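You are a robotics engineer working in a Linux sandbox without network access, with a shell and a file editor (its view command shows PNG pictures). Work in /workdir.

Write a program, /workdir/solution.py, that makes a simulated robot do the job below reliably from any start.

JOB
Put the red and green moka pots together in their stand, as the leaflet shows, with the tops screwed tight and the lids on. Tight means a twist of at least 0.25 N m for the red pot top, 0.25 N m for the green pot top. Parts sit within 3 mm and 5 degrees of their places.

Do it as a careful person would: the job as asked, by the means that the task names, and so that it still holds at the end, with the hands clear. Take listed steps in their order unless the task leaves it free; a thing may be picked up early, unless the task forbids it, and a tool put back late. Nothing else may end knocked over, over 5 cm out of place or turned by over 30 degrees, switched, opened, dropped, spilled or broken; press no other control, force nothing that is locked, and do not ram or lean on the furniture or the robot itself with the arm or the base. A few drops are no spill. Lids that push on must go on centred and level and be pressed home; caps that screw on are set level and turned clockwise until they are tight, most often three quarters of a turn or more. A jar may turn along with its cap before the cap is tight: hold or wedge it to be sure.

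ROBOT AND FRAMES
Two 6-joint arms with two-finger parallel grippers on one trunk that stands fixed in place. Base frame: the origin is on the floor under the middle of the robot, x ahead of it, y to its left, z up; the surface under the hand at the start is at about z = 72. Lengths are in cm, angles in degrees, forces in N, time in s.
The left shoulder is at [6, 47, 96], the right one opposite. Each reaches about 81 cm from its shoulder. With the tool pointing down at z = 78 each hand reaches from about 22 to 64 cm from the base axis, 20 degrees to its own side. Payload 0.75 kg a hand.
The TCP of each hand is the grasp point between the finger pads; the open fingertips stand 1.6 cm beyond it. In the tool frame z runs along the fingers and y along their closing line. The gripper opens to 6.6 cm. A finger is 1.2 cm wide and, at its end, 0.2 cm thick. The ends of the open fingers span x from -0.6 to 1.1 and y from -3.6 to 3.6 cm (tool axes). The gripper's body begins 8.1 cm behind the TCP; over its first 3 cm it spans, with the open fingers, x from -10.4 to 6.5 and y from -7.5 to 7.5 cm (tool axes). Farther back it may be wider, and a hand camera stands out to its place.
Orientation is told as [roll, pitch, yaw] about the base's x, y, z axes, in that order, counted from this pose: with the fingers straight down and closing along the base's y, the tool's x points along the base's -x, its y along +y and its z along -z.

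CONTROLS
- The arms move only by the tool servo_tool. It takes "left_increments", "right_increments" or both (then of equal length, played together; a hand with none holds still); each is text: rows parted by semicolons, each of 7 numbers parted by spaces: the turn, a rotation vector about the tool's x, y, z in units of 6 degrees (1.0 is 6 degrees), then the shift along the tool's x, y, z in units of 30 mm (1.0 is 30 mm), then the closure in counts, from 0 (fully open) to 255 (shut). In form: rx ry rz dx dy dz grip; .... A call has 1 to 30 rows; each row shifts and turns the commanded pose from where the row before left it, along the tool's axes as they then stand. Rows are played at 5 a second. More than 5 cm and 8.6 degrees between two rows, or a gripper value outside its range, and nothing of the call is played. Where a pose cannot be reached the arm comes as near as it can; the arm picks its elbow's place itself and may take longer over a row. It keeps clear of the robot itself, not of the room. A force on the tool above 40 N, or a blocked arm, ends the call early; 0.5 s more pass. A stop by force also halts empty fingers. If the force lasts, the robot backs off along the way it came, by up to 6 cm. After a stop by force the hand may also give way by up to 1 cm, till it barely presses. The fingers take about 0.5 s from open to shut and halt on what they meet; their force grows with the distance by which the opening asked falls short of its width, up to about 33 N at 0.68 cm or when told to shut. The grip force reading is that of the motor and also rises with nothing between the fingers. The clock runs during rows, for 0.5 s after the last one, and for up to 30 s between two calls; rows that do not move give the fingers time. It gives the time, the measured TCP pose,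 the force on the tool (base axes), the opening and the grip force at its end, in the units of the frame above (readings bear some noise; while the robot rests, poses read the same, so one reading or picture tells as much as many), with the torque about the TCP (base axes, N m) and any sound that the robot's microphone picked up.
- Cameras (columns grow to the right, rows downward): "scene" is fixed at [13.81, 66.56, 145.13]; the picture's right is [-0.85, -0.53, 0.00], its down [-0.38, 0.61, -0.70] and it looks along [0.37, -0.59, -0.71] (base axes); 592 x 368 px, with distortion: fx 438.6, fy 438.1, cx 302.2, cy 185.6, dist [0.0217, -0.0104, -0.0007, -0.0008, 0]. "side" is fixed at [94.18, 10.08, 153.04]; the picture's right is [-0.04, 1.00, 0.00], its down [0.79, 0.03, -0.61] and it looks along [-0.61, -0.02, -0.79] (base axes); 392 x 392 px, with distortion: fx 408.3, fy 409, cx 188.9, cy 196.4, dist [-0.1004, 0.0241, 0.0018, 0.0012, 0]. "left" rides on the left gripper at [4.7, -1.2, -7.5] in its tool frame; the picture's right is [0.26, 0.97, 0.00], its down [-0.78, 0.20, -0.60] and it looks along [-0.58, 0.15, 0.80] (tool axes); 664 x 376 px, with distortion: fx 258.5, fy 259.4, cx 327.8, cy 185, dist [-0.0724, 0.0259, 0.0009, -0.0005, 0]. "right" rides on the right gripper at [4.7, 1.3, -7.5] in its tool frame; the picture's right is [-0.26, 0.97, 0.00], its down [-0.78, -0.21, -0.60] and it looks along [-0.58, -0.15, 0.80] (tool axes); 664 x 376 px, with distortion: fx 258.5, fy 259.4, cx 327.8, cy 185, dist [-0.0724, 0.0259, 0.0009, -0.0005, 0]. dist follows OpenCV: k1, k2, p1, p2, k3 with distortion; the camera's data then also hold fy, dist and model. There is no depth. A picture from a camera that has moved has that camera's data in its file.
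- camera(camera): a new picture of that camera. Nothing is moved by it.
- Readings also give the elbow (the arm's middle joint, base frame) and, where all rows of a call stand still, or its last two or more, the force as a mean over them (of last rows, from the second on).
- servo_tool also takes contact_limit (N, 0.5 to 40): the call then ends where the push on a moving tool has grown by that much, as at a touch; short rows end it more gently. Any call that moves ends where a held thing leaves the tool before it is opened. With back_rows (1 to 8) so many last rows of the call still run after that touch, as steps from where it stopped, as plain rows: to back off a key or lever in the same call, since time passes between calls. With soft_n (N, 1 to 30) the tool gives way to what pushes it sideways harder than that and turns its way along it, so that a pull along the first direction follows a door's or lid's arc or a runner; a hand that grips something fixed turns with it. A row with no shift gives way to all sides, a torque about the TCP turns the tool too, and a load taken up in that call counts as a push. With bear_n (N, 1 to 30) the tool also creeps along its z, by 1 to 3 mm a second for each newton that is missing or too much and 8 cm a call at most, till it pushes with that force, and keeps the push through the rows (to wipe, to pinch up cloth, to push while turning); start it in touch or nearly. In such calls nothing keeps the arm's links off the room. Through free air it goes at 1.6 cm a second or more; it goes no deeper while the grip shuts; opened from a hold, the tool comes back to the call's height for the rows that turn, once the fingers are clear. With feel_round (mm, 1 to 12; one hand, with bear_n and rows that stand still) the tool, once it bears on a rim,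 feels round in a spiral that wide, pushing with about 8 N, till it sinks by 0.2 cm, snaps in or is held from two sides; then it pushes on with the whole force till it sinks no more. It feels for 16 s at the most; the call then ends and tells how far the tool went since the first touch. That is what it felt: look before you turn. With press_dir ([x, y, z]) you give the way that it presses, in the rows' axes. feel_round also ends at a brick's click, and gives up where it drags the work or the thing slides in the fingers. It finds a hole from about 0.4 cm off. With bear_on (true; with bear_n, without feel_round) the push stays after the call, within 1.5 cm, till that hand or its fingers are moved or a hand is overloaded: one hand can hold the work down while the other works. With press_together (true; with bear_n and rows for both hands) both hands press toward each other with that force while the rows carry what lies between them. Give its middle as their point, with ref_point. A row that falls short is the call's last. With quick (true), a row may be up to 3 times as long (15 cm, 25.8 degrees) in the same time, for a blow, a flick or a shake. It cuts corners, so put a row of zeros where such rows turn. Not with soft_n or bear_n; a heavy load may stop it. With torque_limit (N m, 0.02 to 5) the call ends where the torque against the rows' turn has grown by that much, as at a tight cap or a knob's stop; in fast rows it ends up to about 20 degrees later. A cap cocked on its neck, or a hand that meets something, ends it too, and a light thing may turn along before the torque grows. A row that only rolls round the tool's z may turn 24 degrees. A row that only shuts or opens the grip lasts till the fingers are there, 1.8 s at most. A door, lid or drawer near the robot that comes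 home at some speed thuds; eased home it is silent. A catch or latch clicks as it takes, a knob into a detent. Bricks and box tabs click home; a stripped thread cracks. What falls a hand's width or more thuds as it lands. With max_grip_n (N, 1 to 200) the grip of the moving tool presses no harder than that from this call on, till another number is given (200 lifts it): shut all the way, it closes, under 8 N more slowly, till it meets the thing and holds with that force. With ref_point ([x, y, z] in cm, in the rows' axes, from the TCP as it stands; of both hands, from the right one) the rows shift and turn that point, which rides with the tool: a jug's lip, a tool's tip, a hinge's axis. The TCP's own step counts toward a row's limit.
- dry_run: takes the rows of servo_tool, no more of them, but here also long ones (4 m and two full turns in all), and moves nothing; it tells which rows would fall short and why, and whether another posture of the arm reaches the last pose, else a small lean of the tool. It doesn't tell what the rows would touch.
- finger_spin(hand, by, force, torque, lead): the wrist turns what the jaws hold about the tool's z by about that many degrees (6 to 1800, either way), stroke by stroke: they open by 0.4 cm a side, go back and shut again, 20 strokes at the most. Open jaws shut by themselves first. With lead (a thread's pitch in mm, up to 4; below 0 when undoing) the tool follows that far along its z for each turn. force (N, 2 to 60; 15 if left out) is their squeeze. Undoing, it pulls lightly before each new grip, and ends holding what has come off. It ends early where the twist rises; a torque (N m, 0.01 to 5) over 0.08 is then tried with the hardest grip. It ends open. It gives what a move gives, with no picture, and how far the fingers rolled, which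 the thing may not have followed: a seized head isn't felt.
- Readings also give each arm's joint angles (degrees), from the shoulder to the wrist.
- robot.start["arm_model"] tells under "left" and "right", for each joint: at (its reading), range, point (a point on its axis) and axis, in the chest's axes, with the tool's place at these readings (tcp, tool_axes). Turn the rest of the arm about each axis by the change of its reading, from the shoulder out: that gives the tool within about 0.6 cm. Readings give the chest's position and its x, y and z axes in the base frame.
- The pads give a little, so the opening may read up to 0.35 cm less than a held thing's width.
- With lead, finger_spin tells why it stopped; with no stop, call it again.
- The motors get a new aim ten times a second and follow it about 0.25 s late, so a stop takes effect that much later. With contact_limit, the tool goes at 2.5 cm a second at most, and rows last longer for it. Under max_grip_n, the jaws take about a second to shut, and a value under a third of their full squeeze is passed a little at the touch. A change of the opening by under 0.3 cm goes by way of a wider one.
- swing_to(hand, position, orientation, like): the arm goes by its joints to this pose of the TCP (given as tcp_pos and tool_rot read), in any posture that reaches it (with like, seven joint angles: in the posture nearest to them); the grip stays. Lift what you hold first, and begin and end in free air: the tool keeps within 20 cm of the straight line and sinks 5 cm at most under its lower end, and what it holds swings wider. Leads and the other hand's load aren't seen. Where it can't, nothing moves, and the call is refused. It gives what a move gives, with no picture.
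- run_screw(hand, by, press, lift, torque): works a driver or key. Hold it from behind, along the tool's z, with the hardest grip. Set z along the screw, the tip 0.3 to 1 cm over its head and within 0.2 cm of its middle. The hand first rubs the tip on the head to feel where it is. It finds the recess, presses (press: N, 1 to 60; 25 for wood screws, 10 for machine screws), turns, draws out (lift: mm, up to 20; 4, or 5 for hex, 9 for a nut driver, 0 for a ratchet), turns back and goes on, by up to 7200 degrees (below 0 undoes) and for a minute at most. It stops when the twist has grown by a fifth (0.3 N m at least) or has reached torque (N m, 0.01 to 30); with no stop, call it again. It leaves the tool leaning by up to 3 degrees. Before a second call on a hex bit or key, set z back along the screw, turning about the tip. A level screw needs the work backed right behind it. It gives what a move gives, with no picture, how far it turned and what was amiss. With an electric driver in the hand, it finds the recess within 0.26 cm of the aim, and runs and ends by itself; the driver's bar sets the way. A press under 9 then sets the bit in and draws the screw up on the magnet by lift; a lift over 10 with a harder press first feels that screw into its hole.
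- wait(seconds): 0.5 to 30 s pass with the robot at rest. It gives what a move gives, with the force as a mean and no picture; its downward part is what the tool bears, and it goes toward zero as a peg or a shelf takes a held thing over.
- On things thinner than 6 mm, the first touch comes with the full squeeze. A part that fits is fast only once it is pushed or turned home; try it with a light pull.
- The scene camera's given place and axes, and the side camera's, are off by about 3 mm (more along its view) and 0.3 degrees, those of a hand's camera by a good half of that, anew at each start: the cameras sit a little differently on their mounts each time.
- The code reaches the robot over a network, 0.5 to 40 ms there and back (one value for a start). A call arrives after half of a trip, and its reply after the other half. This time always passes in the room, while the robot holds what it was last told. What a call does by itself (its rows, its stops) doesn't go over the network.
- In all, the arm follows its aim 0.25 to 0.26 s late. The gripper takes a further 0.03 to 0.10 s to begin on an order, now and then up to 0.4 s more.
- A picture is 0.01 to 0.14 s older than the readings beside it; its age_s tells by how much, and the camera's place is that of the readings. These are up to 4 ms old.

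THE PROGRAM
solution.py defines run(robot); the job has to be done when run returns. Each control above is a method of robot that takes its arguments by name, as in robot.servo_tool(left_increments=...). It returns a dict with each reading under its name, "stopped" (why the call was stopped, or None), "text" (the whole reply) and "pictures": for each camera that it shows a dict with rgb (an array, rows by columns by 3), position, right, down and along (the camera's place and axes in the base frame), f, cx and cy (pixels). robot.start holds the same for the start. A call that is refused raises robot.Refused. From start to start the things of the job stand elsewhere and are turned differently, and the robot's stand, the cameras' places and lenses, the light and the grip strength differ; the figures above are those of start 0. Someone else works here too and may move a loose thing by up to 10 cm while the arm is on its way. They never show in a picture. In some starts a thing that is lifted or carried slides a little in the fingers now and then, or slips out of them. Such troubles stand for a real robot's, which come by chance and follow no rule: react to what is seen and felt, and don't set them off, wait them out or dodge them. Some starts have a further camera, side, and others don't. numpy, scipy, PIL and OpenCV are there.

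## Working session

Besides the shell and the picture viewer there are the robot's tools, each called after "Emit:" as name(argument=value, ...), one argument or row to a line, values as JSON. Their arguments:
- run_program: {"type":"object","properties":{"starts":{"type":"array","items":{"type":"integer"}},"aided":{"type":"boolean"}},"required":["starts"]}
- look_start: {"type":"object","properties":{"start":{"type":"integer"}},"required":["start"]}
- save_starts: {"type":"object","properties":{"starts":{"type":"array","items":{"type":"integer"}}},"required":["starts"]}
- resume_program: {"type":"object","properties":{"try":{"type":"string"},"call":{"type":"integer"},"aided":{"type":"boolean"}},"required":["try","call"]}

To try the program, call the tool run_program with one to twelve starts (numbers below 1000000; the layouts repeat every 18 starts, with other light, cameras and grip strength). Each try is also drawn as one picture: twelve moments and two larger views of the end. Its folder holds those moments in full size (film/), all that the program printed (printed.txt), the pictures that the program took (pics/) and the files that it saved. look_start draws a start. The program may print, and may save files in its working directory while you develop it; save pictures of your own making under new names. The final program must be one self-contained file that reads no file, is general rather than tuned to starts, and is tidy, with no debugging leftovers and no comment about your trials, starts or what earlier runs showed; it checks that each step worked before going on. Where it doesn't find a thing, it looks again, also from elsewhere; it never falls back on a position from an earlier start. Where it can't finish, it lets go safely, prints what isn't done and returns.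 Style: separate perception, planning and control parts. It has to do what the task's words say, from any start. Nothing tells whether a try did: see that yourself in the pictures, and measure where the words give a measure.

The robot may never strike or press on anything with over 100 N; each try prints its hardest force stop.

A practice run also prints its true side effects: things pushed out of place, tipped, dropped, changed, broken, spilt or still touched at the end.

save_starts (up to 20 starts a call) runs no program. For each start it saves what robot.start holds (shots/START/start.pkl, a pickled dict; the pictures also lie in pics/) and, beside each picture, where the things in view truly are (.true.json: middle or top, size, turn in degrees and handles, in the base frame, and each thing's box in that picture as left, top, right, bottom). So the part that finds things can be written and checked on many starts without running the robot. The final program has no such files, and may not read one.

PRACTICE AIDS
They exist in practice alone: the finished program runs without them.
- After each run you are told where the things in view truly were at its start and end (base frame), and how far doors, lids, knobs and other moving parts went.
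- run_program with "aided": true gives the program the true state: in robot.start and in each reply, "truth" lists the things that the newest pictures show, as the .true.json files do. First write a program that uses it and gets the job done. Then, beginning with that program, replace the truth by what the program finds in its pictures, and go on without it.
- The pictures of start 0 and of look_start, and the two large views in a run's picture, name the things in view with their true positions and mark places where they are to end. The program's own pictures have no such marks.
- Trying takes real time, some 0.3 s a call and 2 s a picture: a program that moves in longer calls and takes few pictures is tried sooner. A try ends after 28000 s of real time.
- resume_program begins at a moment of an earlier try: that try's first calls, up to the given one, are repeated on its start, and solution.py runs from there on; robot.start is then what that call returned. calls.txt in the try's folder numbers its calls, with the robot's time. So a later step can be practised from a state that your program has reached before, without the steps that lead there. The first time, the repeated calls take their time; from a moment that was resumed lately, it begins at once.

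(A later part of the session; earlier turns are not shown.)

```bash
cd /workdir && awk '/look_at_top small top/{p=1} p' runs/038_start159/log.txt | cut -c1-200 | head -100
```

```text
  [80 #861] screw/look_at_top small top [40.27 10.72 79.51] d [ 0.04  0.02 -0.02] tilt [-0.5 -0. ] sup 0.83 seen 1.00  | true [40.3 10.9 79.2] off [-0.   -0.21  0.31] t0 y-10.0
  settle True 1 [ 0.01  0.04 -4.99] [-0.07  0.03 -0.31]
  sink left -0.09 14 [-0.17 -0.09] p [40.38 10.8  83.42] F [3.0, -3.0, 4.5] M [0.15, 0.22, 0.02] w 6.59 0.0
  grip (0.0, 200) p [40.37 10.81 83.42] F [2.3, -3.2, 7.5] M [0.22, 0.21, 0.04] w 5.1 32.9 
  press 11.0 2 p [40.38 10.78 83.37] F [2.1, -1.3, 16.9] M [-0.05, -0.03, 0.0] w 5.09 33.0 tilt 0.3
  roll 229 did 228 {'torque_limit': 0.12} # 881 p [40.17 10.86 83.19] F [-3.4, 2.7, 15.3] M [0.03, 0.04, 0.14] w 5.09 32.6 tilt 0.3 
  grip (6.6,) p [40.16 10.83 83.2 ] F [-3.2, 2.9, 2.0] M [-0.02, 0.0, 0.01] w 6.58 0.1 
  rise 13 [-0.01  0.02  5.05] 
  [81 #899] screw/look_at_top small top [40.19 10.76 79.33] d [-0.15 -0.04 -0.19] tilt [-0.4 -0.4] sup 0.89 seen 1.00  | true [40.2 11.  79. ] off [ 0.01 -0.21  0.33] t0 y121.0
  settle True 1 [-0.06  0.12 -5.08] [ 0.35  0.   -0.24]
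  sink left 0.07 13 [-0.14 -0.08] p [40.28 10.79 83.4 ] F [1.2, -1.3, 4.2] M [0.27, 0.18, -0.03] w 6.58 0.0
  grip (0.0, 200) p [40.27 10.75 83.35] F [6.8, -7.3, 10.7] M [0.32, 0.07, -0.01] w 5.07 33.4 
  press 11.0 1 p [40.28 10.74 83.36] F [5.5, -7.2, 17.5] M [0.23, 0.2, -0.01] w 5.07 33.0 tilt 0.2
  roll 330 did 113 {'torque_limit': 0.12} # 917 p [40.25 10.75 83.29] F [3.0, -4.6, 4.3] M [0.14, 0.17, -0.08] w 5.07 32.9 tilt 0.2 stopped in row 15 (left hand): the torque grew by the amount asked; 
  roll 7 did 6 {} # 918 p [40.23 10.78 83.3 ] F [-6.1, 6.5, -1.4] M [-0.24, -0.2, 0.03] w 5.07 33.1 tilt 0.2 
  press 20.0 4 p [40.21 10.81 82.96] F [6.6, -4.8, 30.4] M [0.05, 0.27, 0.07] w 5.05 31.0 tilt 0.2
  roll 7 did 7 {'rest': 3} # 924 p [40.26 10.86 82.93] F [-2.7, -12.4, 30.1] M [-0.5, 0.51, 0.19] w 5.05 31.2 tilt 0.3 
  roll 7 did 6 {'rest': 3} # 926 p [40.29 10.88 82.94] F [-5.0, -8.6, 24.0] M [-0.6, 0.32, 0.32] w 5.05 31.1 tilt 0.4 
  roll 7 did 7 {'rest': 3} # 927 p [40.33 10.92 82.93] F [-7.6, -4.8, 21.6] M [-0.85, 0.18, 0.29] w 5.05 30.7 tilt 0.4 
  roll 7 did 8 {'rest': 3} # 928 p [40.37 10.93 82.93] F [-3.6, -8.5, 22.9] M [-0.44, 0.65, 0.17] w 5.03 30.4 tilt 0.4 
  roll 7 did 7 {'rest': 3} # 930 p [40.42 10.94 82.94] F [-10.5, -5.7, 20.5] M [-0.91, 0.47, 0.15] w 5.03 30.9 tilt 0.5 
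  roll 7 did 7 {'rest': 3} # 931 p [40.44 10.97 82.92] F [-4.0, -13.1, 24.1] M [-0.63, 0.89, 0.21] w 5.03 30.7 tilt 0.6 
  roll 7 did 7 {'rest': 3} # 932 p [40.47 10.98 82.92] F [-7.2, -9.0, 22.4] M [-0.87, 0.6, 0.15] w 5.03 31.0 tilt 0.6 
  roll 7 did 7 {'rest': 3} # 933 p [40.48 11.02 82.91] F [-7.3, -6.5, 21.7] M [-0.85, 0.75, 0.15] w 5.03 31.6 tilt 0.6 
  roll 7 did 6 {'rest': 3} # 935 p [40.5  11.07 82.9 ] F [-5.6, -14.7, 25.4] M [-0.69, 1.18, 0.2] w 5.03 30.9 tilt 0.7 
  roll 7 did 7 {'rest': 3} # 936 p [40.54 11.09 82.9 ] F [-7.4, -13.3, 26.2] M [-0.77, 1.12, 0.21] w 5.03 30.6 tilt 0.8 
  roll 7 did 7 {'rest': 3} # 937 p [40.55 11.12 82.89] F [-4.0, -14.9, 26.5] M [-0.36, 1.06, 0.16] w 5.03 31.3 tilt 0.8 
  roll 7 did 7 {'rest': 3} # 938 p [40.58 11.17 82.9 ] F [-5.9, -14.3, 26.1] M [-0.38, 0.87, 0.19] w 5.03 30.4 tilt 0.8 
  roll 7 did 7 {'rest': 3} # 939 p [40.6  11.21 82.89] F [-5.0, -13.8, 26.0] M [-0.29, 0.84, 0.21] w 5.02 30.6 tilt 0.9 
  grip (6.6,) p [40.61 11.18 82.91] F [3.7, -4.5, 0.7] M [0.21, 0.24, -0.04] w 6.6 0.2 
  rise 11 [-0.02  0.02  4.73] 
  [82 #956] screw/look_at_top small top [40.53 11.12 79.17] d [-0.25 -0.1  -0.16] tilt [-0.3 -0.1] sup 0.89 seen 1.00  | true [40.5 11.3 78.9] off [-0.01 -0.19  0.27] t0 y-85.0
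  settle True 1 [-0.1   0.06 -4.88] [-0.   -0.08 -0.21]
  sink left 0.04 13 [-0.02  0.03] p [40.51 11.08 83.21] F [2.0, -2.1, 3.1] M [0.19, 0.24, 0.04] w 6.6 0.1
  grip (0.0, 200) p [40.6  11.06 83.14] F [5.7, -5.2, 11.8] M [0.21, 0.3, 0.03] w 5.11 32.1 
  press 11.0 2 p [40.62 11.07 83.14] F [6.1, -5.3, 17.4] M [0.18, 0.29, 0.02] w 5.11 32.7 tilt 0.2
  roll 331 did 126 {'torque_limit': 0.12} # 975 p [40.56 11.09 83.03] F [-1.0, 0.9, 2.3] M [0.0, 0.0, -0.17] w 5.09 32.5 tilt 0.2 stopped in row 17 (left hand): the torque grew by the amount asked; th
  roll -7 did 0 {} # 975 p [40.56 11.09 83.03] F [-1.0, 0.9, 2.3] M [0.0, 0.0, -0.17] w 5.09 32.5 tilt 0.2 
  press 20.0 4 p [40.55 11.14 82.78] F [4.7, -5.2, 29.6] M [0.19, 0.27, 0.04] w 5.08 32.4 tilt 0.1
  roll 7 did 7 {'rest': 3} # 981 p [40.34 11.02 82.76] F [10.5, 0.1, 33.2] M [1.1, -0.43, 0.03] w 5.03 31.6 tilt 0.5 
  roll 7 did 6 {'rest': 3} # 983 p [40.18 10.98 82.79] F [3.7, 7.7, 21.5] M [0.63, -0.57, 0.22] w 5.09 31.5 tilt 0.8 
  roll 7 did 6 {'rest': 3} # 984 p [40.05 11.03 82.79] F [3.5, 7.1, 22.7] M [0.72, -0.27, 0.41] w 4.99 29.7 tilt 1.1 
  roll 7 did 7 {'rest': 3} # 985 p [40.07 11.05 82.79] F [3.3, 9.0, 23.1] M [0.54, -0.35, 0.48] w 4.98 29.0 tilt 1.1 
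  roll 7 did 7 {'rest': 3} # 987 p [40.08 11.1  82.82] F [3.6, 13.6, 23.2] M [0.71, -0.74, 0.37] w 4.98 29.2 tilt 1.2 
  roll 7 did 7 {'rest': 3} # 988 p [40.11 11.13 82.82] F [4.7, 12.5, 23.6] M [0.74, -0.59, 0.29] w 4.98 29.4 tilt 1.2 
  roll 7 did 7 {'rest': 3} # 989 p [40.14 11.14 82.82] F [2.8, 12.9, 22.0] M [0.7, -0.81, 0.44] w 4.98 29.2 tilt 1.2 
  roll 7 did 7 {'rest': 3} # 990 p [40.19 11.17 82.81] F [0.1, 16.8, 20.0] M [0.51, -0.9, 0.27] w 4.98 29.8 tilt 1.2 
  roll 7 did 7 {'rest': 3} # 992 p [40.19 11.13 82.81] F [5.4, 15.4, 21.3] M [0.84, -0.88, 0.31] w 4.98 29.5 tilt 1.2 
  roll 7 did 7 {'rest': 3} # 993 p [40.17 11.08 82.82] F [5.6, 15.6, 20.8] M [0.69, -0.74, 0.33] w 4.98 30.1 tilt 1.2 
  roll 7 did 7 {'rest': 3} # 994 p [40.28 11.11 82.84] F [9.9, 10.5, 23.5] M [0.61, -0.59, 0.41] w 4.98 29.6 tilt 1.2 
  roll 7 did 7 {'rest': 3} # 995 p [40.33 11.04 82.85] F [9.0, 12.6, 21.3] M [0.62, -0.71, 0.36] w 4.98 29.1 tilt 1.1 
  grip (6.58,) p [40.3  11.03 82.87] F [-0.2, -0.5, 1.1] M [0.11, 0.17, -0.02] w 6.61 0.2 
  rise 11 [-0.08 -0.05  4.66] 
  [83 #1012] screw/look_at_top small top [40.23 10.49 79.06] d [-0.11 -0.43 -0.11] tilt [-0.4 -0.5] sup 0.87 seen 1.00  | true [40.3 10.7 78.8] off [-0.02 -0.19  0.26] t0 y81.0
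  settle True 1 [-0.09  0.04 -4.56] [-0.13 -0.19 -0.12]
  sink left 0.01 12 [ 0.04 -0.02] p [40.15 10.45 83.06] F [2.3, -1.7, 4.1] M [0.19, 0.21, 0.05] w 6.61 0.1
  grip (0.0, 200) p [40.2  10.45 83.03] F [3.9, -2.8, 7.9] M [0.17, 0.38, 0.04] w 5.03 32.6 
  roll 112 did 111 {} # 1028 p [40.22 10.47 82.96] F [0.1, -0.1, 6.5] M [-0.01, 0.03, 0.18] w 5.02 32.6 tilt 0.4 
  press 20.0 3 p [40.24 10.48 82.78] F [5.0, -4.4, 26.5] M [0.21, 0.27, 0.1] w 4.98 32.3 tilt 0.2
  roll 7 did 7 {'rest': 3} # 1033 p [40.43 10.69 82.78] F [-1.6, -8.5, 26.7] M [-0.81, 0.48, 0.19] w 5.03 31.8 tilt 0.6 
  roll 7 did 5 {'rest': 3} # 1034 p [40.42 10.7  82.78] F [-8.5, -3.2, 26.6] M [-0.91, 0.03, 0.7] w 5.03 31.8 tilt 0.6 
  roll 7 did 7 {'rest': 3} # 1035 p [40.4  10.73 82.78] F [-7.4, -4.1, 27.0] M [-1.07, 0.17, 0.55] w 5.03 30.9 tilt 0.6 
  roll 7 did 8 {'rest': 3} # 1036 p [40.38 10.74 82.77] F [-4.0, -8.1, 27.6] M [-0.81, 0.67, 0.42] w 5.03 31.9 tilt 0.6 
  roll 7 did 6 {'rest': 3} # 1038 p [40.41 10.77 82.78] F [-5.0, -10.2, 27.3] M [-0.86, 0.87, 0.62] w 5.03 31.9 tilt 0.7 
  roll 7 did 7 {'rest': 3} # 1039 p [40.41 10.77 82.77] F [-8.4, -6.0, 26.9] M [-0.98, 0.7, 0.59] w 5.03 32.0 tilt 0.7 
  roll 7 did 8 {'rest': 3} # 1040 p [40.44 10.8  82.77] F [-6.9, -8.1, 26.1] M [-0.9, 0.86, 0.45] w 5.03 32.4 tilt 0.7 
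  roll 13 did 12 {} # 1043 p [40.41 10.71 82.8 ] F [-2.6, 2.3, 4.3] M [0.02, 0.02, 0.15] w 5.03 31.6 tilt 0.6 
  roll 1 did 1 {} # 1044 p [40.4  10.72 82.79] F [-6.5, 6.3, 2.8] M [-0.17, -0.17, 0.09] w 5.03 31.9 tilt 0.6 
  grip (6.6,) p [40.43 10.76 82.69] F [-6.6, 7.4, 1.9] M [-0.21, -0.2, -0.03] w 6.59 0.0 
  rise 13 [0.02 0.01 4.8 ] 
  [84 #1062] screw/look_at_top small top [40.36 10.76 79.06] d [-0.06 -0.02  0.01] tilt [-0.1 -0.3] sup 0.86 seen 1.00  | true [40.4 11.  78.8] off [-0.05 -0.24  0.26] t0 y-93.0
== step at call 1062 t 1061 real 785
pick large lid left lean 0 yaw -12 cost 0.0 spot None 
  [85 #1064] pick/pick_upright large lid [26.3  42.56 73.46] d [ 0.    0.02 -0.01] tilt [0.2 0.2] sup 1.00 seen 0.87  | true [26.1 42.7 73.2] off [ 0.2  -0.14  0.26] t0 y-2.0
  settle True 1 [ 0.07  0.08 -2.22] [ 0.17 -0.08 -0.34]
  sink left 0.07 6 [-0.   -0.02] p [26.36 42.59 76.93] F [3.4, -1.2, 5.2] M [0.09, 0.26, 0.01] w 3.01 0.0
  grip (0.0, 20) p [26.39 42.59 76.88] F [3.8, -1.7, 11.6] M [0.1, 0.37, 0.02] w 1.51 19.5 
  [86 #1074] measure_hold/measure_hold large lid [26.32 42.62 73.4 ] d [ 0.02  0.06 -0.06] tilt [-0.1  0.2] sup 0.93 seen 0.63  | true [26.1 42.7 73.2] off [ 0.22 -0.08  0.2 ] t0 y-2.0
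    grasp [0.09 0.01 3.48] [-0.1  0.3]
  rise 4 [-0.4   0.11  0.96] 
== step at call 1078 t 1078 real 794
  [87 #1080] measure_hold/measure_hold large lid [38.98 15.99 88.68] d [-0.   -0.03  0.02] tilt [ 0.4 -0.8] sup 0.88 seen 0.61  | true [39.  16.2 88.4] off [-0.02 -0.21  0.28] t0 y-24.0
    grasp [ 0.08 -0.01  3.46] [-0.3  0. ]
  [87 #1080] line_up/measure_base large top [40.52 22.75 79.91] d [ 0.18 -0.03  0.04] tilt [-0.1 -0. ] sup 0.84 seen 1.00  | true [40.5 23.  79.6] off [ 0.02 -0.25  0.31] t0 y-90.0
  settle True 2 [ 0.05  0.   -1.31] [-0.08 -0.29  0.1 ]
  sink left 0.68 11 [-0.14  0.07] p [40.68 22.65 90.12] F [2.4, -1.7, 12.7] M [0.2, 0.29, 0.05] w 1.51 19.4
  press 8.0 0 p [40.68 22.65 90.12] F [2.4, -1.7, 12.7] M [0.2, 0.29, 0.05] w 1.51 19.4 tilt 0.6
  grip (3.1100000000000003,) p [40.69 22.64 90.1 ] F [-2.0, 1.2, 1.8] M [0.08, 0.1, -0.01] w 3.06 0.1 
  rise 7 [0.06 0.04 2.01] 
  [88 #1105] put_in_place/let_go large lid [40.62 22.66 86.63] d [-0.03 -0.01  0.05] tilt [0.  0.1] sup 0.86 seen 0.91  | true [40.6 22.9 86.4] off [ 0.02 -0.24  0.23] t0 y-25.0
== step at call 1105 t 1103 real 812
pick small lid left lean 0 yaw -67 cost 0.0 spot None 
  [89 #1107] pick/pick_upright small lid [27.92 -5.82 73.36] d [ 0.04 -0.03 -0.1 ] tilt [ 0.5 -0.4] sup 0.90 seen 0.90  | true [27.9 -5.7 73.2] off [ 0.02 -0.12  0.16] t0 y-104.0
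  settle True 3 [ 0.1  -0.02 -0.95] [-0.34 -0.26  0.2 ]
  sink left 0.05 3 [0.06 0.04] p [27.91 -5.92 76.81] F [-3.8, 9.1, 3.2] M [0.23, 0.16, 0.07] w 3.06 0.1
  grip (0.0, 20) p [28.03 -6.01 76.77] F [4.0, -11.9, 7.8] M [0.29, 0.24, 0.08] w 1.47 19.1 
  [90 #1116] measure_hold/measure_hold small lid [27.93 -5.83 73.35] d [ 0.01 -0.02 -0.  ] tilt [ 0.4 -1. ] sup 0.87 seen 0.61  | true [27.9 -5.7 73.2] off [ 0.03 -0.13  0.15] t0 y-104.0
    grasp [ 0.2  -0.03  3.41] [-1.1  0.1]
  rise 7 [-0.04  0.05  1.21] 
== step at call 1123 t 1121 real 823
```

```bash
cd /workdir && awk '/look_at_top small top/{p=1} p' runs/038_start152/log.txt | cut -c1-200 | head -110
```

```text
  [81 #909] screw/look_at_top small top [44.48  4.83 79.39] d [ 0.02 -0.05  0.05] tilt [-0.2 -0.2] sup 0.87 seen 1.00  | true [44.2  4.8 79.2] off [ 0.26 -0.    0.19] t0 y-59.0
  settle True 3 [-0.01  0.02 -4.41] [ 0.04  0.02 -0.32]
  sink left -0.09 26 [-0.02 -0.01] p [44.47  4.82 83.3 ] F [-10.7, 10.4, 0.4] M [-0.09, -0.09, 0.02] w 6.58 0.1
  grip (0.0, 200) p [44.49  4.81 83.3 ] F [-0.3, 0.8, 5.1] M [0.18, 0.11, -0.01] w 5.07 32.9 
  press 11.0 1 p [44.5   4.81 83.29] F [-3.6, 3.5, 12.9] M [0.0, -0.01, 0.01] w 5.07 33.0 tilt 0.7
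  roll 330 did 329 {'torque_limit': 0.12} # 943 p [44.38  4.92 82.86] F [-9.2, 8.2, 8.4] M [-0.11, -0.27, 0.17] w 5.0 30.9 tilt 0.1 
  grip (6.6,) p [44.58  4.83 82.83] F [-1.8, 1.4, 1.2] M [0.0, -0.1, -0.02] w 6.61 0.0 
  rise 13 [-0.02  0.03  4.86] 
  [82 #961] screw/look_at_top small top [44.58  4.83 79.08] d [ 0.26 -0.07 -0.31] tilt [-0.3  0.2] sup 0.84 seen 1.00  | true [44.4  4.8 79. ] off [0.23 0.01 0.08] t0 y-25.0
  settle True 0 [-0.    0.08 -4.86] [0.01 0.01 0.07]
  sink left 0.05 11 [ 0.11 -0.17] p [44.44  5.01 83.14] F [-9.9, 11.0, 1.4] M [0.04, 0.05, -0.04] w 6.61 0.1
  grip (0.0, 200) p [44.43  4.96 83.16] F [-7.9, 10.2, 2.7] M [0.14, 0.01, 0.0] w 5.04 32.9 
  press 11.0 2 p [44.42  4.78 83.01] F [0.4, -1.6, 15.1] M [0.04, -0.05, -0.04] w 5.02 31.9 tilt 0.4
  roll 215 did 11 {'torque_limit': 0.12} # 977 p [44.39  4.79 83.  ] F [-6.0, 5.8, -1.8] M [-0.15, -0.14, -0.03] w 5.02 32.2 tilt 0.6 stopped in row 3 (left hand): the torque grew by the amount asked;
  roll -7 did 0 {} # 977 p [44.39  4.79 83.  ] F [-6.0, 5.8, -1.8] M [-0.15, -0.14, -0.03] w 5.02 32.2 tilt 0.6 
  press 20.0 3 p [44.37  4.82 82.83] F [-9.1, 8.2, 21.2] M [-0.26, -0.25, 0.0] w 5.03 30.6 tilt 0.7
  roll 7 did 7 {'rest': 3} # 982 p [44.25  4.7  82.8 ] F [11.4, 0.3, 28.6] M [1.0, -0.41, 0.04] w 5.03 30.8 tilt 1.0 
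  roll 7 did 6 {'rest': 3} # 983 p [44.21  4.71 82.81] F [9.4, 3.3, 28.8] M [1.07, -0.64, 0.21] w 5.03 31.5 tilt 1.1 
  roll 7 did 7 {'rest': 3} # 984 p [44.13  4.76 82.79] F [-4.8, 16.7, 21.9] M [0.71, -0.77, 0.24] w 5.03 31.1 tilt 1.4 
  roll 7 did 7 {'rest': 3} # 985 p [44.14  4.77 82.79] F [2.9, 9.2, 27.3] M [1.0, -0.78, 0.25] w 5.03 30.9 tilt 1.4 
  roll 7 did 6 {'rest': 3} # 987 p [44.09  4.79 82.81] F [3.8, 11.9, 28.3] M [1.15, -0.96, 0.27] w 5.0 30.8 tilt 1.5 
  roll 7 did 7 {'rest': 3} # 988 p [44.06  4.77 82.81] F [3.0, 11.5, 27.1] M [1.01, -0.98, 0.4] w 5.0 31.8 tilt 1.5 
  roll 7 did 7 {'rest': 3} # 989 p [44.08  4.76 82.82] F [9.4, 5.0, 28.3] M [1.12, -0.86, 0.31] w 5.0 31.1 tilt 1.4 
  roll 7 did 7 {'rest': 3} # 990 p [44.09  4.76 82.82] F [2.8, 12.0, 26.7] M [0.93, -1.11, 0.3] w 5.0 31.2 tilt 1.4 
  roll 7 did 7 {'rest': 3} # 992 p [44.07  4.7  82.85] F [6.9, 11.7, 25.9] M [1.18, -1.31, 0.18] w 5.0 31.8 tilt 1.4 
  roll 7 did 7 {'rest': 3} # 993 p [44.1   4.65 82.85] F [12.6, 7.0, 28.8] M [0.9, -1.15, 0.22] w 5.0 31.4 tilt 1.2 
  roll 7 did 7 {'rest': 3} # 994 p [44.14  4.62 82.86] F [-0.5, 20.2, 22.9] M [0.55, -1.49, 0.28] w 5.0 31.6 tilt 1.4 
  roll 7 did 7 {'rest': 3} # 995 p [44.19  4.6  82.85] F [4.7, 15.0, 24.7] M [0.46, -1.29, 0.28] w 5.0 31.9 tilt 1.2 
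  grip (6.6,) p [44.17  4.57 82.86] F [3.4, -4.0, -0.3] M [0.09, 0.01, -0.03] w 6.59 0.0 
  rise 11 [ 0.08 -0.06  5.12] 
  [83 #1012] screw/look_at_top small top [44.16  4.35 79.08] d [ 0.2  -0.1  -0.01] tilt [-0.1  0.1] sup 0.86 seen 1.00  | true [43.9  4.3 78.9] off [0.26 0.03 0.18] t0 y-120.0
  settle True 0 [ 0.    0.09 -4.54] [-0.15  0.1  -0.03]
  sink left -0.23 12 [ 0.03 -0.06] p [44.13  4.4  82.85] F [-0.5, 0.9, 2.1] M [0.12, 0.21, -0.02] w 6.59 0.1
  grip (0.0, 200) p [44.17  4.4  82.85] F [-10.3, 10.2, 2.2] M [-0.23, -0.28, 0.03] w 5.01 32.4 
  press 11.0 1 p [44.18  4.4  82.83] F [-4.0, 4.2, 14.1] M [0.01, -0.07, 0.01] w 5.01 33.2 tilt 0.4
  roll 304 did 2 {'torque_limit': 0.12} # 1028 p [44.29  4.47 82.86] F [-4.2, 4.7, -2.1] M [-0.05, -0.11, -0.06] w 5.01 33.1 tilt 0.5 stopped in row 2 (left hand): the torque grew by the amount asked;
  roll 91 did 91 {} # 1029 p [44.25  4.53 82.86] F [-8.0, 8.9, -1.9] M [-0.11, -0.13, 0.05] w 5.01 33.4 tilt 0.5 
  press 20.0 3 p [44.25  4.54 82.8 ] F [-8.5, 8.9, 21.4] M [-0.38, -0.18, -0.04] w 5.01 32.3 tilt 0.5
  roll 7 did 5 {'rest': 3} # 1034 p [44.4   4.57 82.8 ] F [-8.9, -4.5, 24.2] M [-0.98, 0.28, 0.36] w 5.01 32.6 tilt 0.6 
  roll 7 did 7 {'rest': 3} # 1035 p [44.4   4.56 82.8 ] F [-9.9, -3.5, 22.4] M [-0.75, 0.18, 0.5] w 5.01 33.1 tilt 0.6 
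  roll 7 did 7 {'rest': 3} # 1036 p [44.41  4.55 82.79] F [-3.0, -11.2, 26.9] M [-0.64, 0.53, 0.42] w 5.01 32.9 tilt 0.6 
  roll 7 did 7 {'rest': 3} # 1037 p [44.42  4.56 82.79] F [-11.1, -0.9, 23.2] M [-0.88, 0.18, 0.42] w 5.01 33.2 tilt 0.6 
  roll 7 did 8 {'rest': 3} # 1039 p [44.44  4.57 82.78] F [-4.5, -11.8, 25.6] M [-0.94, 0.85, 0.07] w 5.01 32.8 tilt 0.7 
  roll 7 did 7 {'rest': 3} # 1040 p [44.45  4.62 82.77] F [-2.1, -14.6, 26.6] M [-0.8, 1.07, 0.08] w 5.01 32.6 tilt 0.7 
  roll 7 did 7 {'rest': 3} # 1041 p [44.47  4.63 82.77] F [0.0, -15.5, 26.8] M [-0.68, 1.07, 0.09] w 5.01 33.2 tilt 0.7 
  roll 7 did 7 {'rest': 3} # 1042 p [44.48  4.65 82.76] F [0.0, -16.4, 27.5] M [-0.56, 1.1, 0.08] w 5.01 32.6 tilt 0.8 
  roll 7 did 7 {'rest': 3} # 1044 p [44.53  4.72 82.75] F [-6.6, -12.9, 26.2] M [-0.46, 1.21, 0.1] w 5.0 32.9 tilt 1.0 
  roll 7 did 7 {'rest': 3} # 1045 p [44.58  4.75 82.76] F [-8.2, -13.1, 25.6] M [-0.5, 1.13, 0.06] w 5.0 32.9 tilt 1.1 
  roll 7 did 7 {'rest': 3} # 1046 p [44.61  4.77 82.75] F [-9.4, -11.1, 24.9] M [-0.35, 0.89, 0.04] w 5.02 33.6 tilt 1.2 
  roll 7 did 7 {'rest': 3} # 1047 p [44.62  4.79 82.78] F [-9.2, -10.3, 25.0] M [-0.36, 0.78, 0.08] w 5.02 33.4 tilt 1.3 
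  roll 7 did 7 {'rest': 3} # 1048 p [44.65  4.83 82.77] F [-8.0, -11.3, 26.0] M [-0.23, 0.72, 0.09] w 5.02 32.4 tilt 1.4 
  grip (6.6,) p [44.61  4.86 82.79] F [0.4, -0.8, -0.8] M [-0.15, -0.19, 0.01] w 6.62 0.1 
  rise 11 [-0.04  0.04  4.89] 
  [84 #1065] screw/look_at_top small top [44.65  4.82 79.03] d [-0.07 -0.15 -0.04] tilt [ 0.  -0.2] sup 0.81 seen 1.00  | true [44.4  4.8 78.9] off [ 0.28 -0.02  0.13] t0 y57.0
  settle True 2 [-0.09 -0.11 -4.98] [-0.1   0.18 -0.26]
  sink left -0.02 16 [ 0.05 -0.07] p [44.59  4.88 83.01] F [-9.4, 9.2, 1.1] M [-0.12, -0.08, -0.01] w 6.62 0.0
  grip (0.0, 200) p [44.55  4.98 82.85] F [0.6, -0.4, 5.4] M [0.27, 0.23, -0.03] w 5.05 33.1 
  roll 86 did 85 {} # 1086 p [44.55  4.82 82.78] F [-0.2, -0.6, 4.3] M [0.07, -0.15, 0.04] w 5.05 32.9 tilt 0.3 
  press 20.0 3 p [44.51  4.79 82.68] F [1.8, -3.9, 26.6] M [0.23, -0.06, -0.01] w 5.04 32.3 tilt 0.3
  roll 7 did 7 {'rest': 3} # 1091 p [44.42  4.75 82.69] F [8.8, 3.8, 27.3] M [0.98, -0.41, -0.08] w 5.04 32.9 tilt 0.4 
  roll 7 did 7 {'rest': 3} # 1092 p [44.42  4.72 82.68] F [12.9, -1.1, 28.8] M [1.25, -0.41, -0.05] w 5.04 32.2 tilt 0.4 
  roll 7 did 7 {'rest': 3} # 1093 p [44.4   4.7  82.68] F [-3.1, 14.6, 24.2] M [0.76, -0.82, -0.01] w 5.04 32.6 tilt 0.5 
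  roll 7 did 7 {'rest': 3} # 1094 p [44.41  4.67 82.68] F [14.2, -4.1, 29.9] M [1.28, -0.54, -0.05] w 5.04 32.6 tilt 0.5 
  roll 7 did 7 {'rest': 3} # 1097 p [44.36  4.63 82.68] F [14.8, -0.3, 24.5] M [1.35, -0.8, -0.08] w 5.04 32.4 tilt 0.5 
  roll 7 did 7 {'rest': 3} # 1098 p [44.32  4.59 82.67] F [11.5, 3.2, 23.9] M [1.18, -1.0, 0.0] w 5.04 32.2 tilt 0.6 
  roll 7 did 7 {'rest': 3} # 1099 p [44.28  4.55 82.67] F [2.5, 12.6, 20.5] M [0.76, -1.26, 0.02] w 5.04 32.4 tilt 0.6 
  roll 7 did 7 {'rest': 3} # 1100 p [44.26  4.53 82.67] F [-0.1, 15.2, 19.0] M [0.64, -1.31, 0.02] w 5.04 32.4 tilt 0.6 
  roll 7 did 6 {'rest': 3} # 1102 p [44.18  4.47 82.66] F [14.1, 3.5, 23.1] M [1.06, -1.25, 0.28] w 5.05 33.0 tilt 0.9 
  roll 7 did 7 {'rest': 3} # 1103 p [44.16  4.45 82.67] F [10.1, 8.2, 21.4] M [0.82, -1.3, 0.22] w 5.05 32.4 tilt 0.9 
  roll 7 did 7 {'rest': 3} # 1104 p [44.14  4.41 82.66] F [10.8, 7.2, 23.7] M [0.79, -1.39, 0.23] w 5.05 32.6 tilt 1.0 
  roll 7 did 7 {'rest': 3} # 1105 p [44.07  4.36 82.66] F [17.9, -1.0, 26.1] M [0.75, -1.07, 0.19] w 5.05 32.7 tilt 1.3 
  roll 7 did 7 {'rest': 3} # 1106 p [44.04  4.35 82.66] F [7.3, 8.5, 21.3] M [0.43, -1.07, 0.17] w 5.05 33.0 tilt 1.4 
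  grip (6.6,) p [44.04  4.29 82.65] F [7.1, -6.1, 1.0] M [0.17, 0.11, -0.03] w 6.54 0.0 
  rise 11 [0.03 0.06 4.83] 
  [85 #1123] screw/look_at_top small top [44.04  4.48 78.92] d [ 0.16  0.03 -0.12] tilt [-0.1  0.1] sup 0.86 seen 1.00  | true [43.8  4.5 78.8] off [ 0.21 -0.02  0.12] t0 y-119.0
  settle True 0 [ 0.06  0.05 -4.31] [-0.3  -0.4   0.29]
  sink left -0.02 11 [0.   0.03] p [44.04  4.44 82.89] F [1.8, -1.9, 3.0] M [0.11, 0.18, 0.03] w 6.54 0.0
  grip (0.0, 200) p [44.06  4.44 82.85] F [3.5, -4.3, 8.5] M [0.16, 0.04, -0.03] w 5.04 32.7 
  roll 91 did 90 {} # 1137 p [44.14  4.52 82.81] F [-3.0, 2.8, 4.5] M [-0.1, -0.12, 0.12] w 5.01 32.4 tilt 0.2 
  press 20.0 2 p [44.15  4.52 82.64] F [-10.5, 9.2, 20.5] M [-0.3, -0.23, 0.07] w 5.02 31.5 tilt 0.6
  roll 7 did 5 {'rest': 3} # 1141 p [44.21  4.62 82.65] F [-12.9, -0.3, 20.1] M [-0.9, -0.06, 0.46] w 5.03 32.0 tilt 0.6 
  roll 7 did 7 {'rest': 3} # 1142 p [44.26  4.67 82.64] F [-2.8, -9.7, 25.1] M [-0.6, 0.26, 0.32] w 5.03 32.2 tilt 0.7 
  roll 7 did 6 {'rest': 3} # 1143 p [44.25  4.68 82.65] F [-4.6, -11.4, 24.5] M [-0.6, 0.26, 0.55] w 5.03 31.7 tilt 0.7 
  roll 7 did 7 {'rest': 3} # 1144 p [44.29  4.7  82.65] F [-4.5, -9.9, 24.5] M [-0.64, 0.32, 0.41] w 5.03 31.7 tilt 0.6 
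  roll 7 did 7 {'rest': 3} # 1146 p [44.34  4.75 82.63] F [-13.5, -2.6, 21.9] M [-1.13, 0.39, 0.43] w 5.03 31.6 tilt 0.7 
  roll 7 did 7 {'rest': 3} # 1147 p [44.33  4.8  82.64] F [-11.1, -6.7, 20.9] M [-0.82, 0.58, 0.47] w 5.03 32.0 tilt 0.7 
  roll 7 did 7 {'rest': 3} # 1148 p [44.35  4.81 82.63] F [-12.1, -5.5, 22.1] M [-0.9, 0.51, 0.45] w 5.03 32.1 tilt 0.7 
  roll 163 did 162 {} # 1151 p [44.48  4.63 82.67] F [2.4, -2.2, 6.6] M [-0.18, -0.04, 0.21] w 5.04 31.4 tilt 0.5 
  roll 1 did 2 {} # 1152 p [44.46  4.66 82.68] F [-7.5, 7.8, 3.6] M [-0.39, -0.25, 0.14] w 5.04 31.0 tilt 0.5 
  grip (6.6,) p [44.42  4.71 82.34] F [-8.3, 8.5, 0.8] M [0.03, -0.04, -0.03] w 6.59 0.1 
  rise 14 [-0.04  0.01  4.79] 
  [86 #1171] screw/look_at_top small top [44.48  4.7  78.91] d [ 0.01  0.   -0.01] tilt [-0.2 -0.2] sup 0.91 seen 1.00  | true [44.2  4.7 78.8] off [0.33 0.02 0.11] t0 y-62.0
  settle True 0 [-0.06  0.08 -4.55] [-0.05 -0.28 -0.57]
  sink left -0.07 12 [-0.02 -0.09] p [44.49  4.76 82.85] F [-4.2, 4.0, 2.9] M [0.05, 0.18, 0.03] w 6.59 0.0
  grip (0.0, 200) p [44.46  4.73 82.84] F [-9.7, 9.2, 1.2] M [-0.13, -0.26, -0.01] w 5.09 33.1 
  roll 27 did 25 {} # 1187 p [44.43  4.75 82.85] F [-12.4, 13.2, 1.9] M [-0.2, -0.14, 0.11] w 5.09 32.8 tilt 0.6 
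  roll 1 did 1 {} # 1188 p [44.44  4.75 82.84] F [-1.1, 1.5, 5.5] M [0.19, 0.08, 0.13] w 5.09 33.2 tilt 0.6 
  grip (6.6,) p [44.42  4.78 82.63] F [-8.1, 8.0, 1.4] M [-0.15, -0.12, 0.02] w 6.55 0.1 
  rise 13 [ 0.04 -0.04  4.81] 
  [87 #1205] screw/look_at_top small top [44.4   4.79 78.91] d [-0.01  0.07 -0.01] tilt [-0.1 -0. ] sup 0.88 seen 1.00  | true [44.2  4.8 78.8] off [ 0.24 -0.01  0.11] t0 y-88.0
== step at call 1205 t 1184 real 863
pick large lid left lean 0 yaw -32 cost 0.0 spot None 
  [88 #1208] pick/pick_upright large lid [35.25 28.5  73.26] d [-0.06  0.01 -0.01] tilt [-0.2  0. ] sup 0.90 seen 0.84  | true [34.9 28.4 73.2] off [0.35 0.1  0.06] t0 y3.0
  settle True 1 [ 0.03 -0.01 -2.27] [-0.2  -0.11  0.  ]
  sink left 0.07 6 [-0.06 -0.02] p [35.34 28.49 76.73] F [0.4, 0.2, 4.3] M [0.08, 0.2, 0.04] w 2.97 0.1
  grip (0.0, 20) p [35.32 28.48 76.66] F [-2.2, 1.4, 5.1] M [-0.16, -0.18, 0.04] w 1.47 19.1 
  [89 #1218] measure_hold/measure_hold large lid [35.27 28.58 73.28] d [0.02 0.09 0.02] tilt [ 0.3 -0.2] sup 0.97 seen 0.61  | true [34.9 28.5 73.2] off [0.37 0.08 0.08] t0 y3.0
    grasp [0.13 0.05 3.38] [-0.8  0.1]
  rise 4 [-0.19  0.14  0.98] 
== step at call 1222 t 1202 real 872
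```

```bash
cd /workdir && ls runs/038_start152 runs/038_start159; cat exp/dbg.py; grep -il "sound\|heard\|crack\|click" runs/038_start*/*.txt; grep -ih "sound\|heard\|crack\|click" runs/03[5-8]_start*/trace.txt | cut -c1-200 | sed 's/[0-9.-]\+/N/g' | sort | uniq -c | sort -rn | head
```

```text
runs/038_start152:
calls.txt
film
film.png
log.pkl
log.txt
pics
printed.txt
solution.py
states.pkl
trace.txt

runs/038_start159:
calls.txt
film
film.png
log.pkl
log.txt
pics
printed.txt
solution.py
states.pkl
trace.txt
import pickle,time
np.set_printoptions(precision=2,suppress=True,linewidth=200)
class Rec:
    """records pictures and truth"""
    limit,most,t0=3600,2100,time.time()
    def __init__(s,robot):
        s.r=robot;s.start=robot.start;s.Refused=robot.Refused;s.last=dict(robot.start);s.log=[];s.truth={};s.tag='';s.n=0;s.note(robot.start);s.f=open('trace.txt','w')
    def note(s,r):
        for t in (r.get('truth') or []): s.truth[t['name']]=t
    def __getattr__(s,name):
        def f(**k):
            if time.time()-s.t0>s.limit or s.n>s.most: raise SystemError('dev limit')
            r=getattr(s.r,name)(**k);s.last.update(r);s.note(r);s.n+=1
            if name!='camera':
                d='left' if ('left_increments' in k or k.get('hand')=='left') else 'right'
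                s.f.write(f"{s.n} {name} {d} rows {k.get(d+'_increments','').count(';')+1} { {a:b for a,b in k.items() if not a.endswith('increments')} } p {r.get(d+'_tcp_pos')} rot {r.get(d+'_tool_rot')} F {r.get(d+'_contact_force')} M {r.get(d+'_moment')} w {r.get(d+'_grip_width')} {r.get(d+'_finger_force')} {[l for l in r['text'].split(chr(10)) if not l.startswith(('left','right','chest','time','stops so'))]}\n");s.f.flush()
            if name=='camera': s.log.append(dict(tag=s.tag,n=s.n,cam=k['camera'],pic=r['pictures'][k['camera']],truth=dict(s.truth),read={k:v for k,v in s.last.items() if k not in('pictures','text','truth')}))
            return r
        return f
    def save(s,**k): pickle.dump(dict(log=s.log,model=s.start.get('arm_model'),**k),open('log.pkl','wb'))
def tr(R,*ns):
    for n in ns:
        t=R.truth[n];print('   truth',n,t['centre'],'yaw',t['yaw'],'tilt',t['tilt'],t['foot_top_z'])
def show(A,tag):
    L=A.readings;d=A.side;P=A.pose
    print(tag,'#',A.robot.n,'p',P.point,'rpy',Rotation.from_matrix(P.axes@TOOL_DOWN).as_euler('xyz',degrees=True).round(1),'F',L[d+'_contact_force'],'M',L[d+'_moment'],'w',L[d+'_grip_width'],L[d+'_finger_force'],[l[:150] for l in L['text'].split('\n') if not l.startswith(('left','right','chest','time','stops so'))] or '')
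CALX={'left':np.array([0.27,0.48,-0.33,-1.76,1.48,1.54,0.14,0.03,0.11,0.11,-0.28,-0.03]),'right':np.array([0.67,0.26,0,-1.15,-0.38,0.73,-0.08,0.08,-0.02,0.01,-0.11,-0.01])}
def arms0(robot):
    R=Rec(robot);rd=dict(robot.start)
    if 'arm_model' not in rd: rd['arm_model']=pickle.load(open('/workdir/shots/0/start.pkl','rb'))['arm_model']
    out=[]
    for s in('left','right'):
        A=Arm(R,rd,s);x=CALX[s].copy();x[:6]=rad(x[:6]);x[9:]=rad(x[9:]);A.calibration.values=x;out.append(A)
    return R,*out
DEBUG=[]
```

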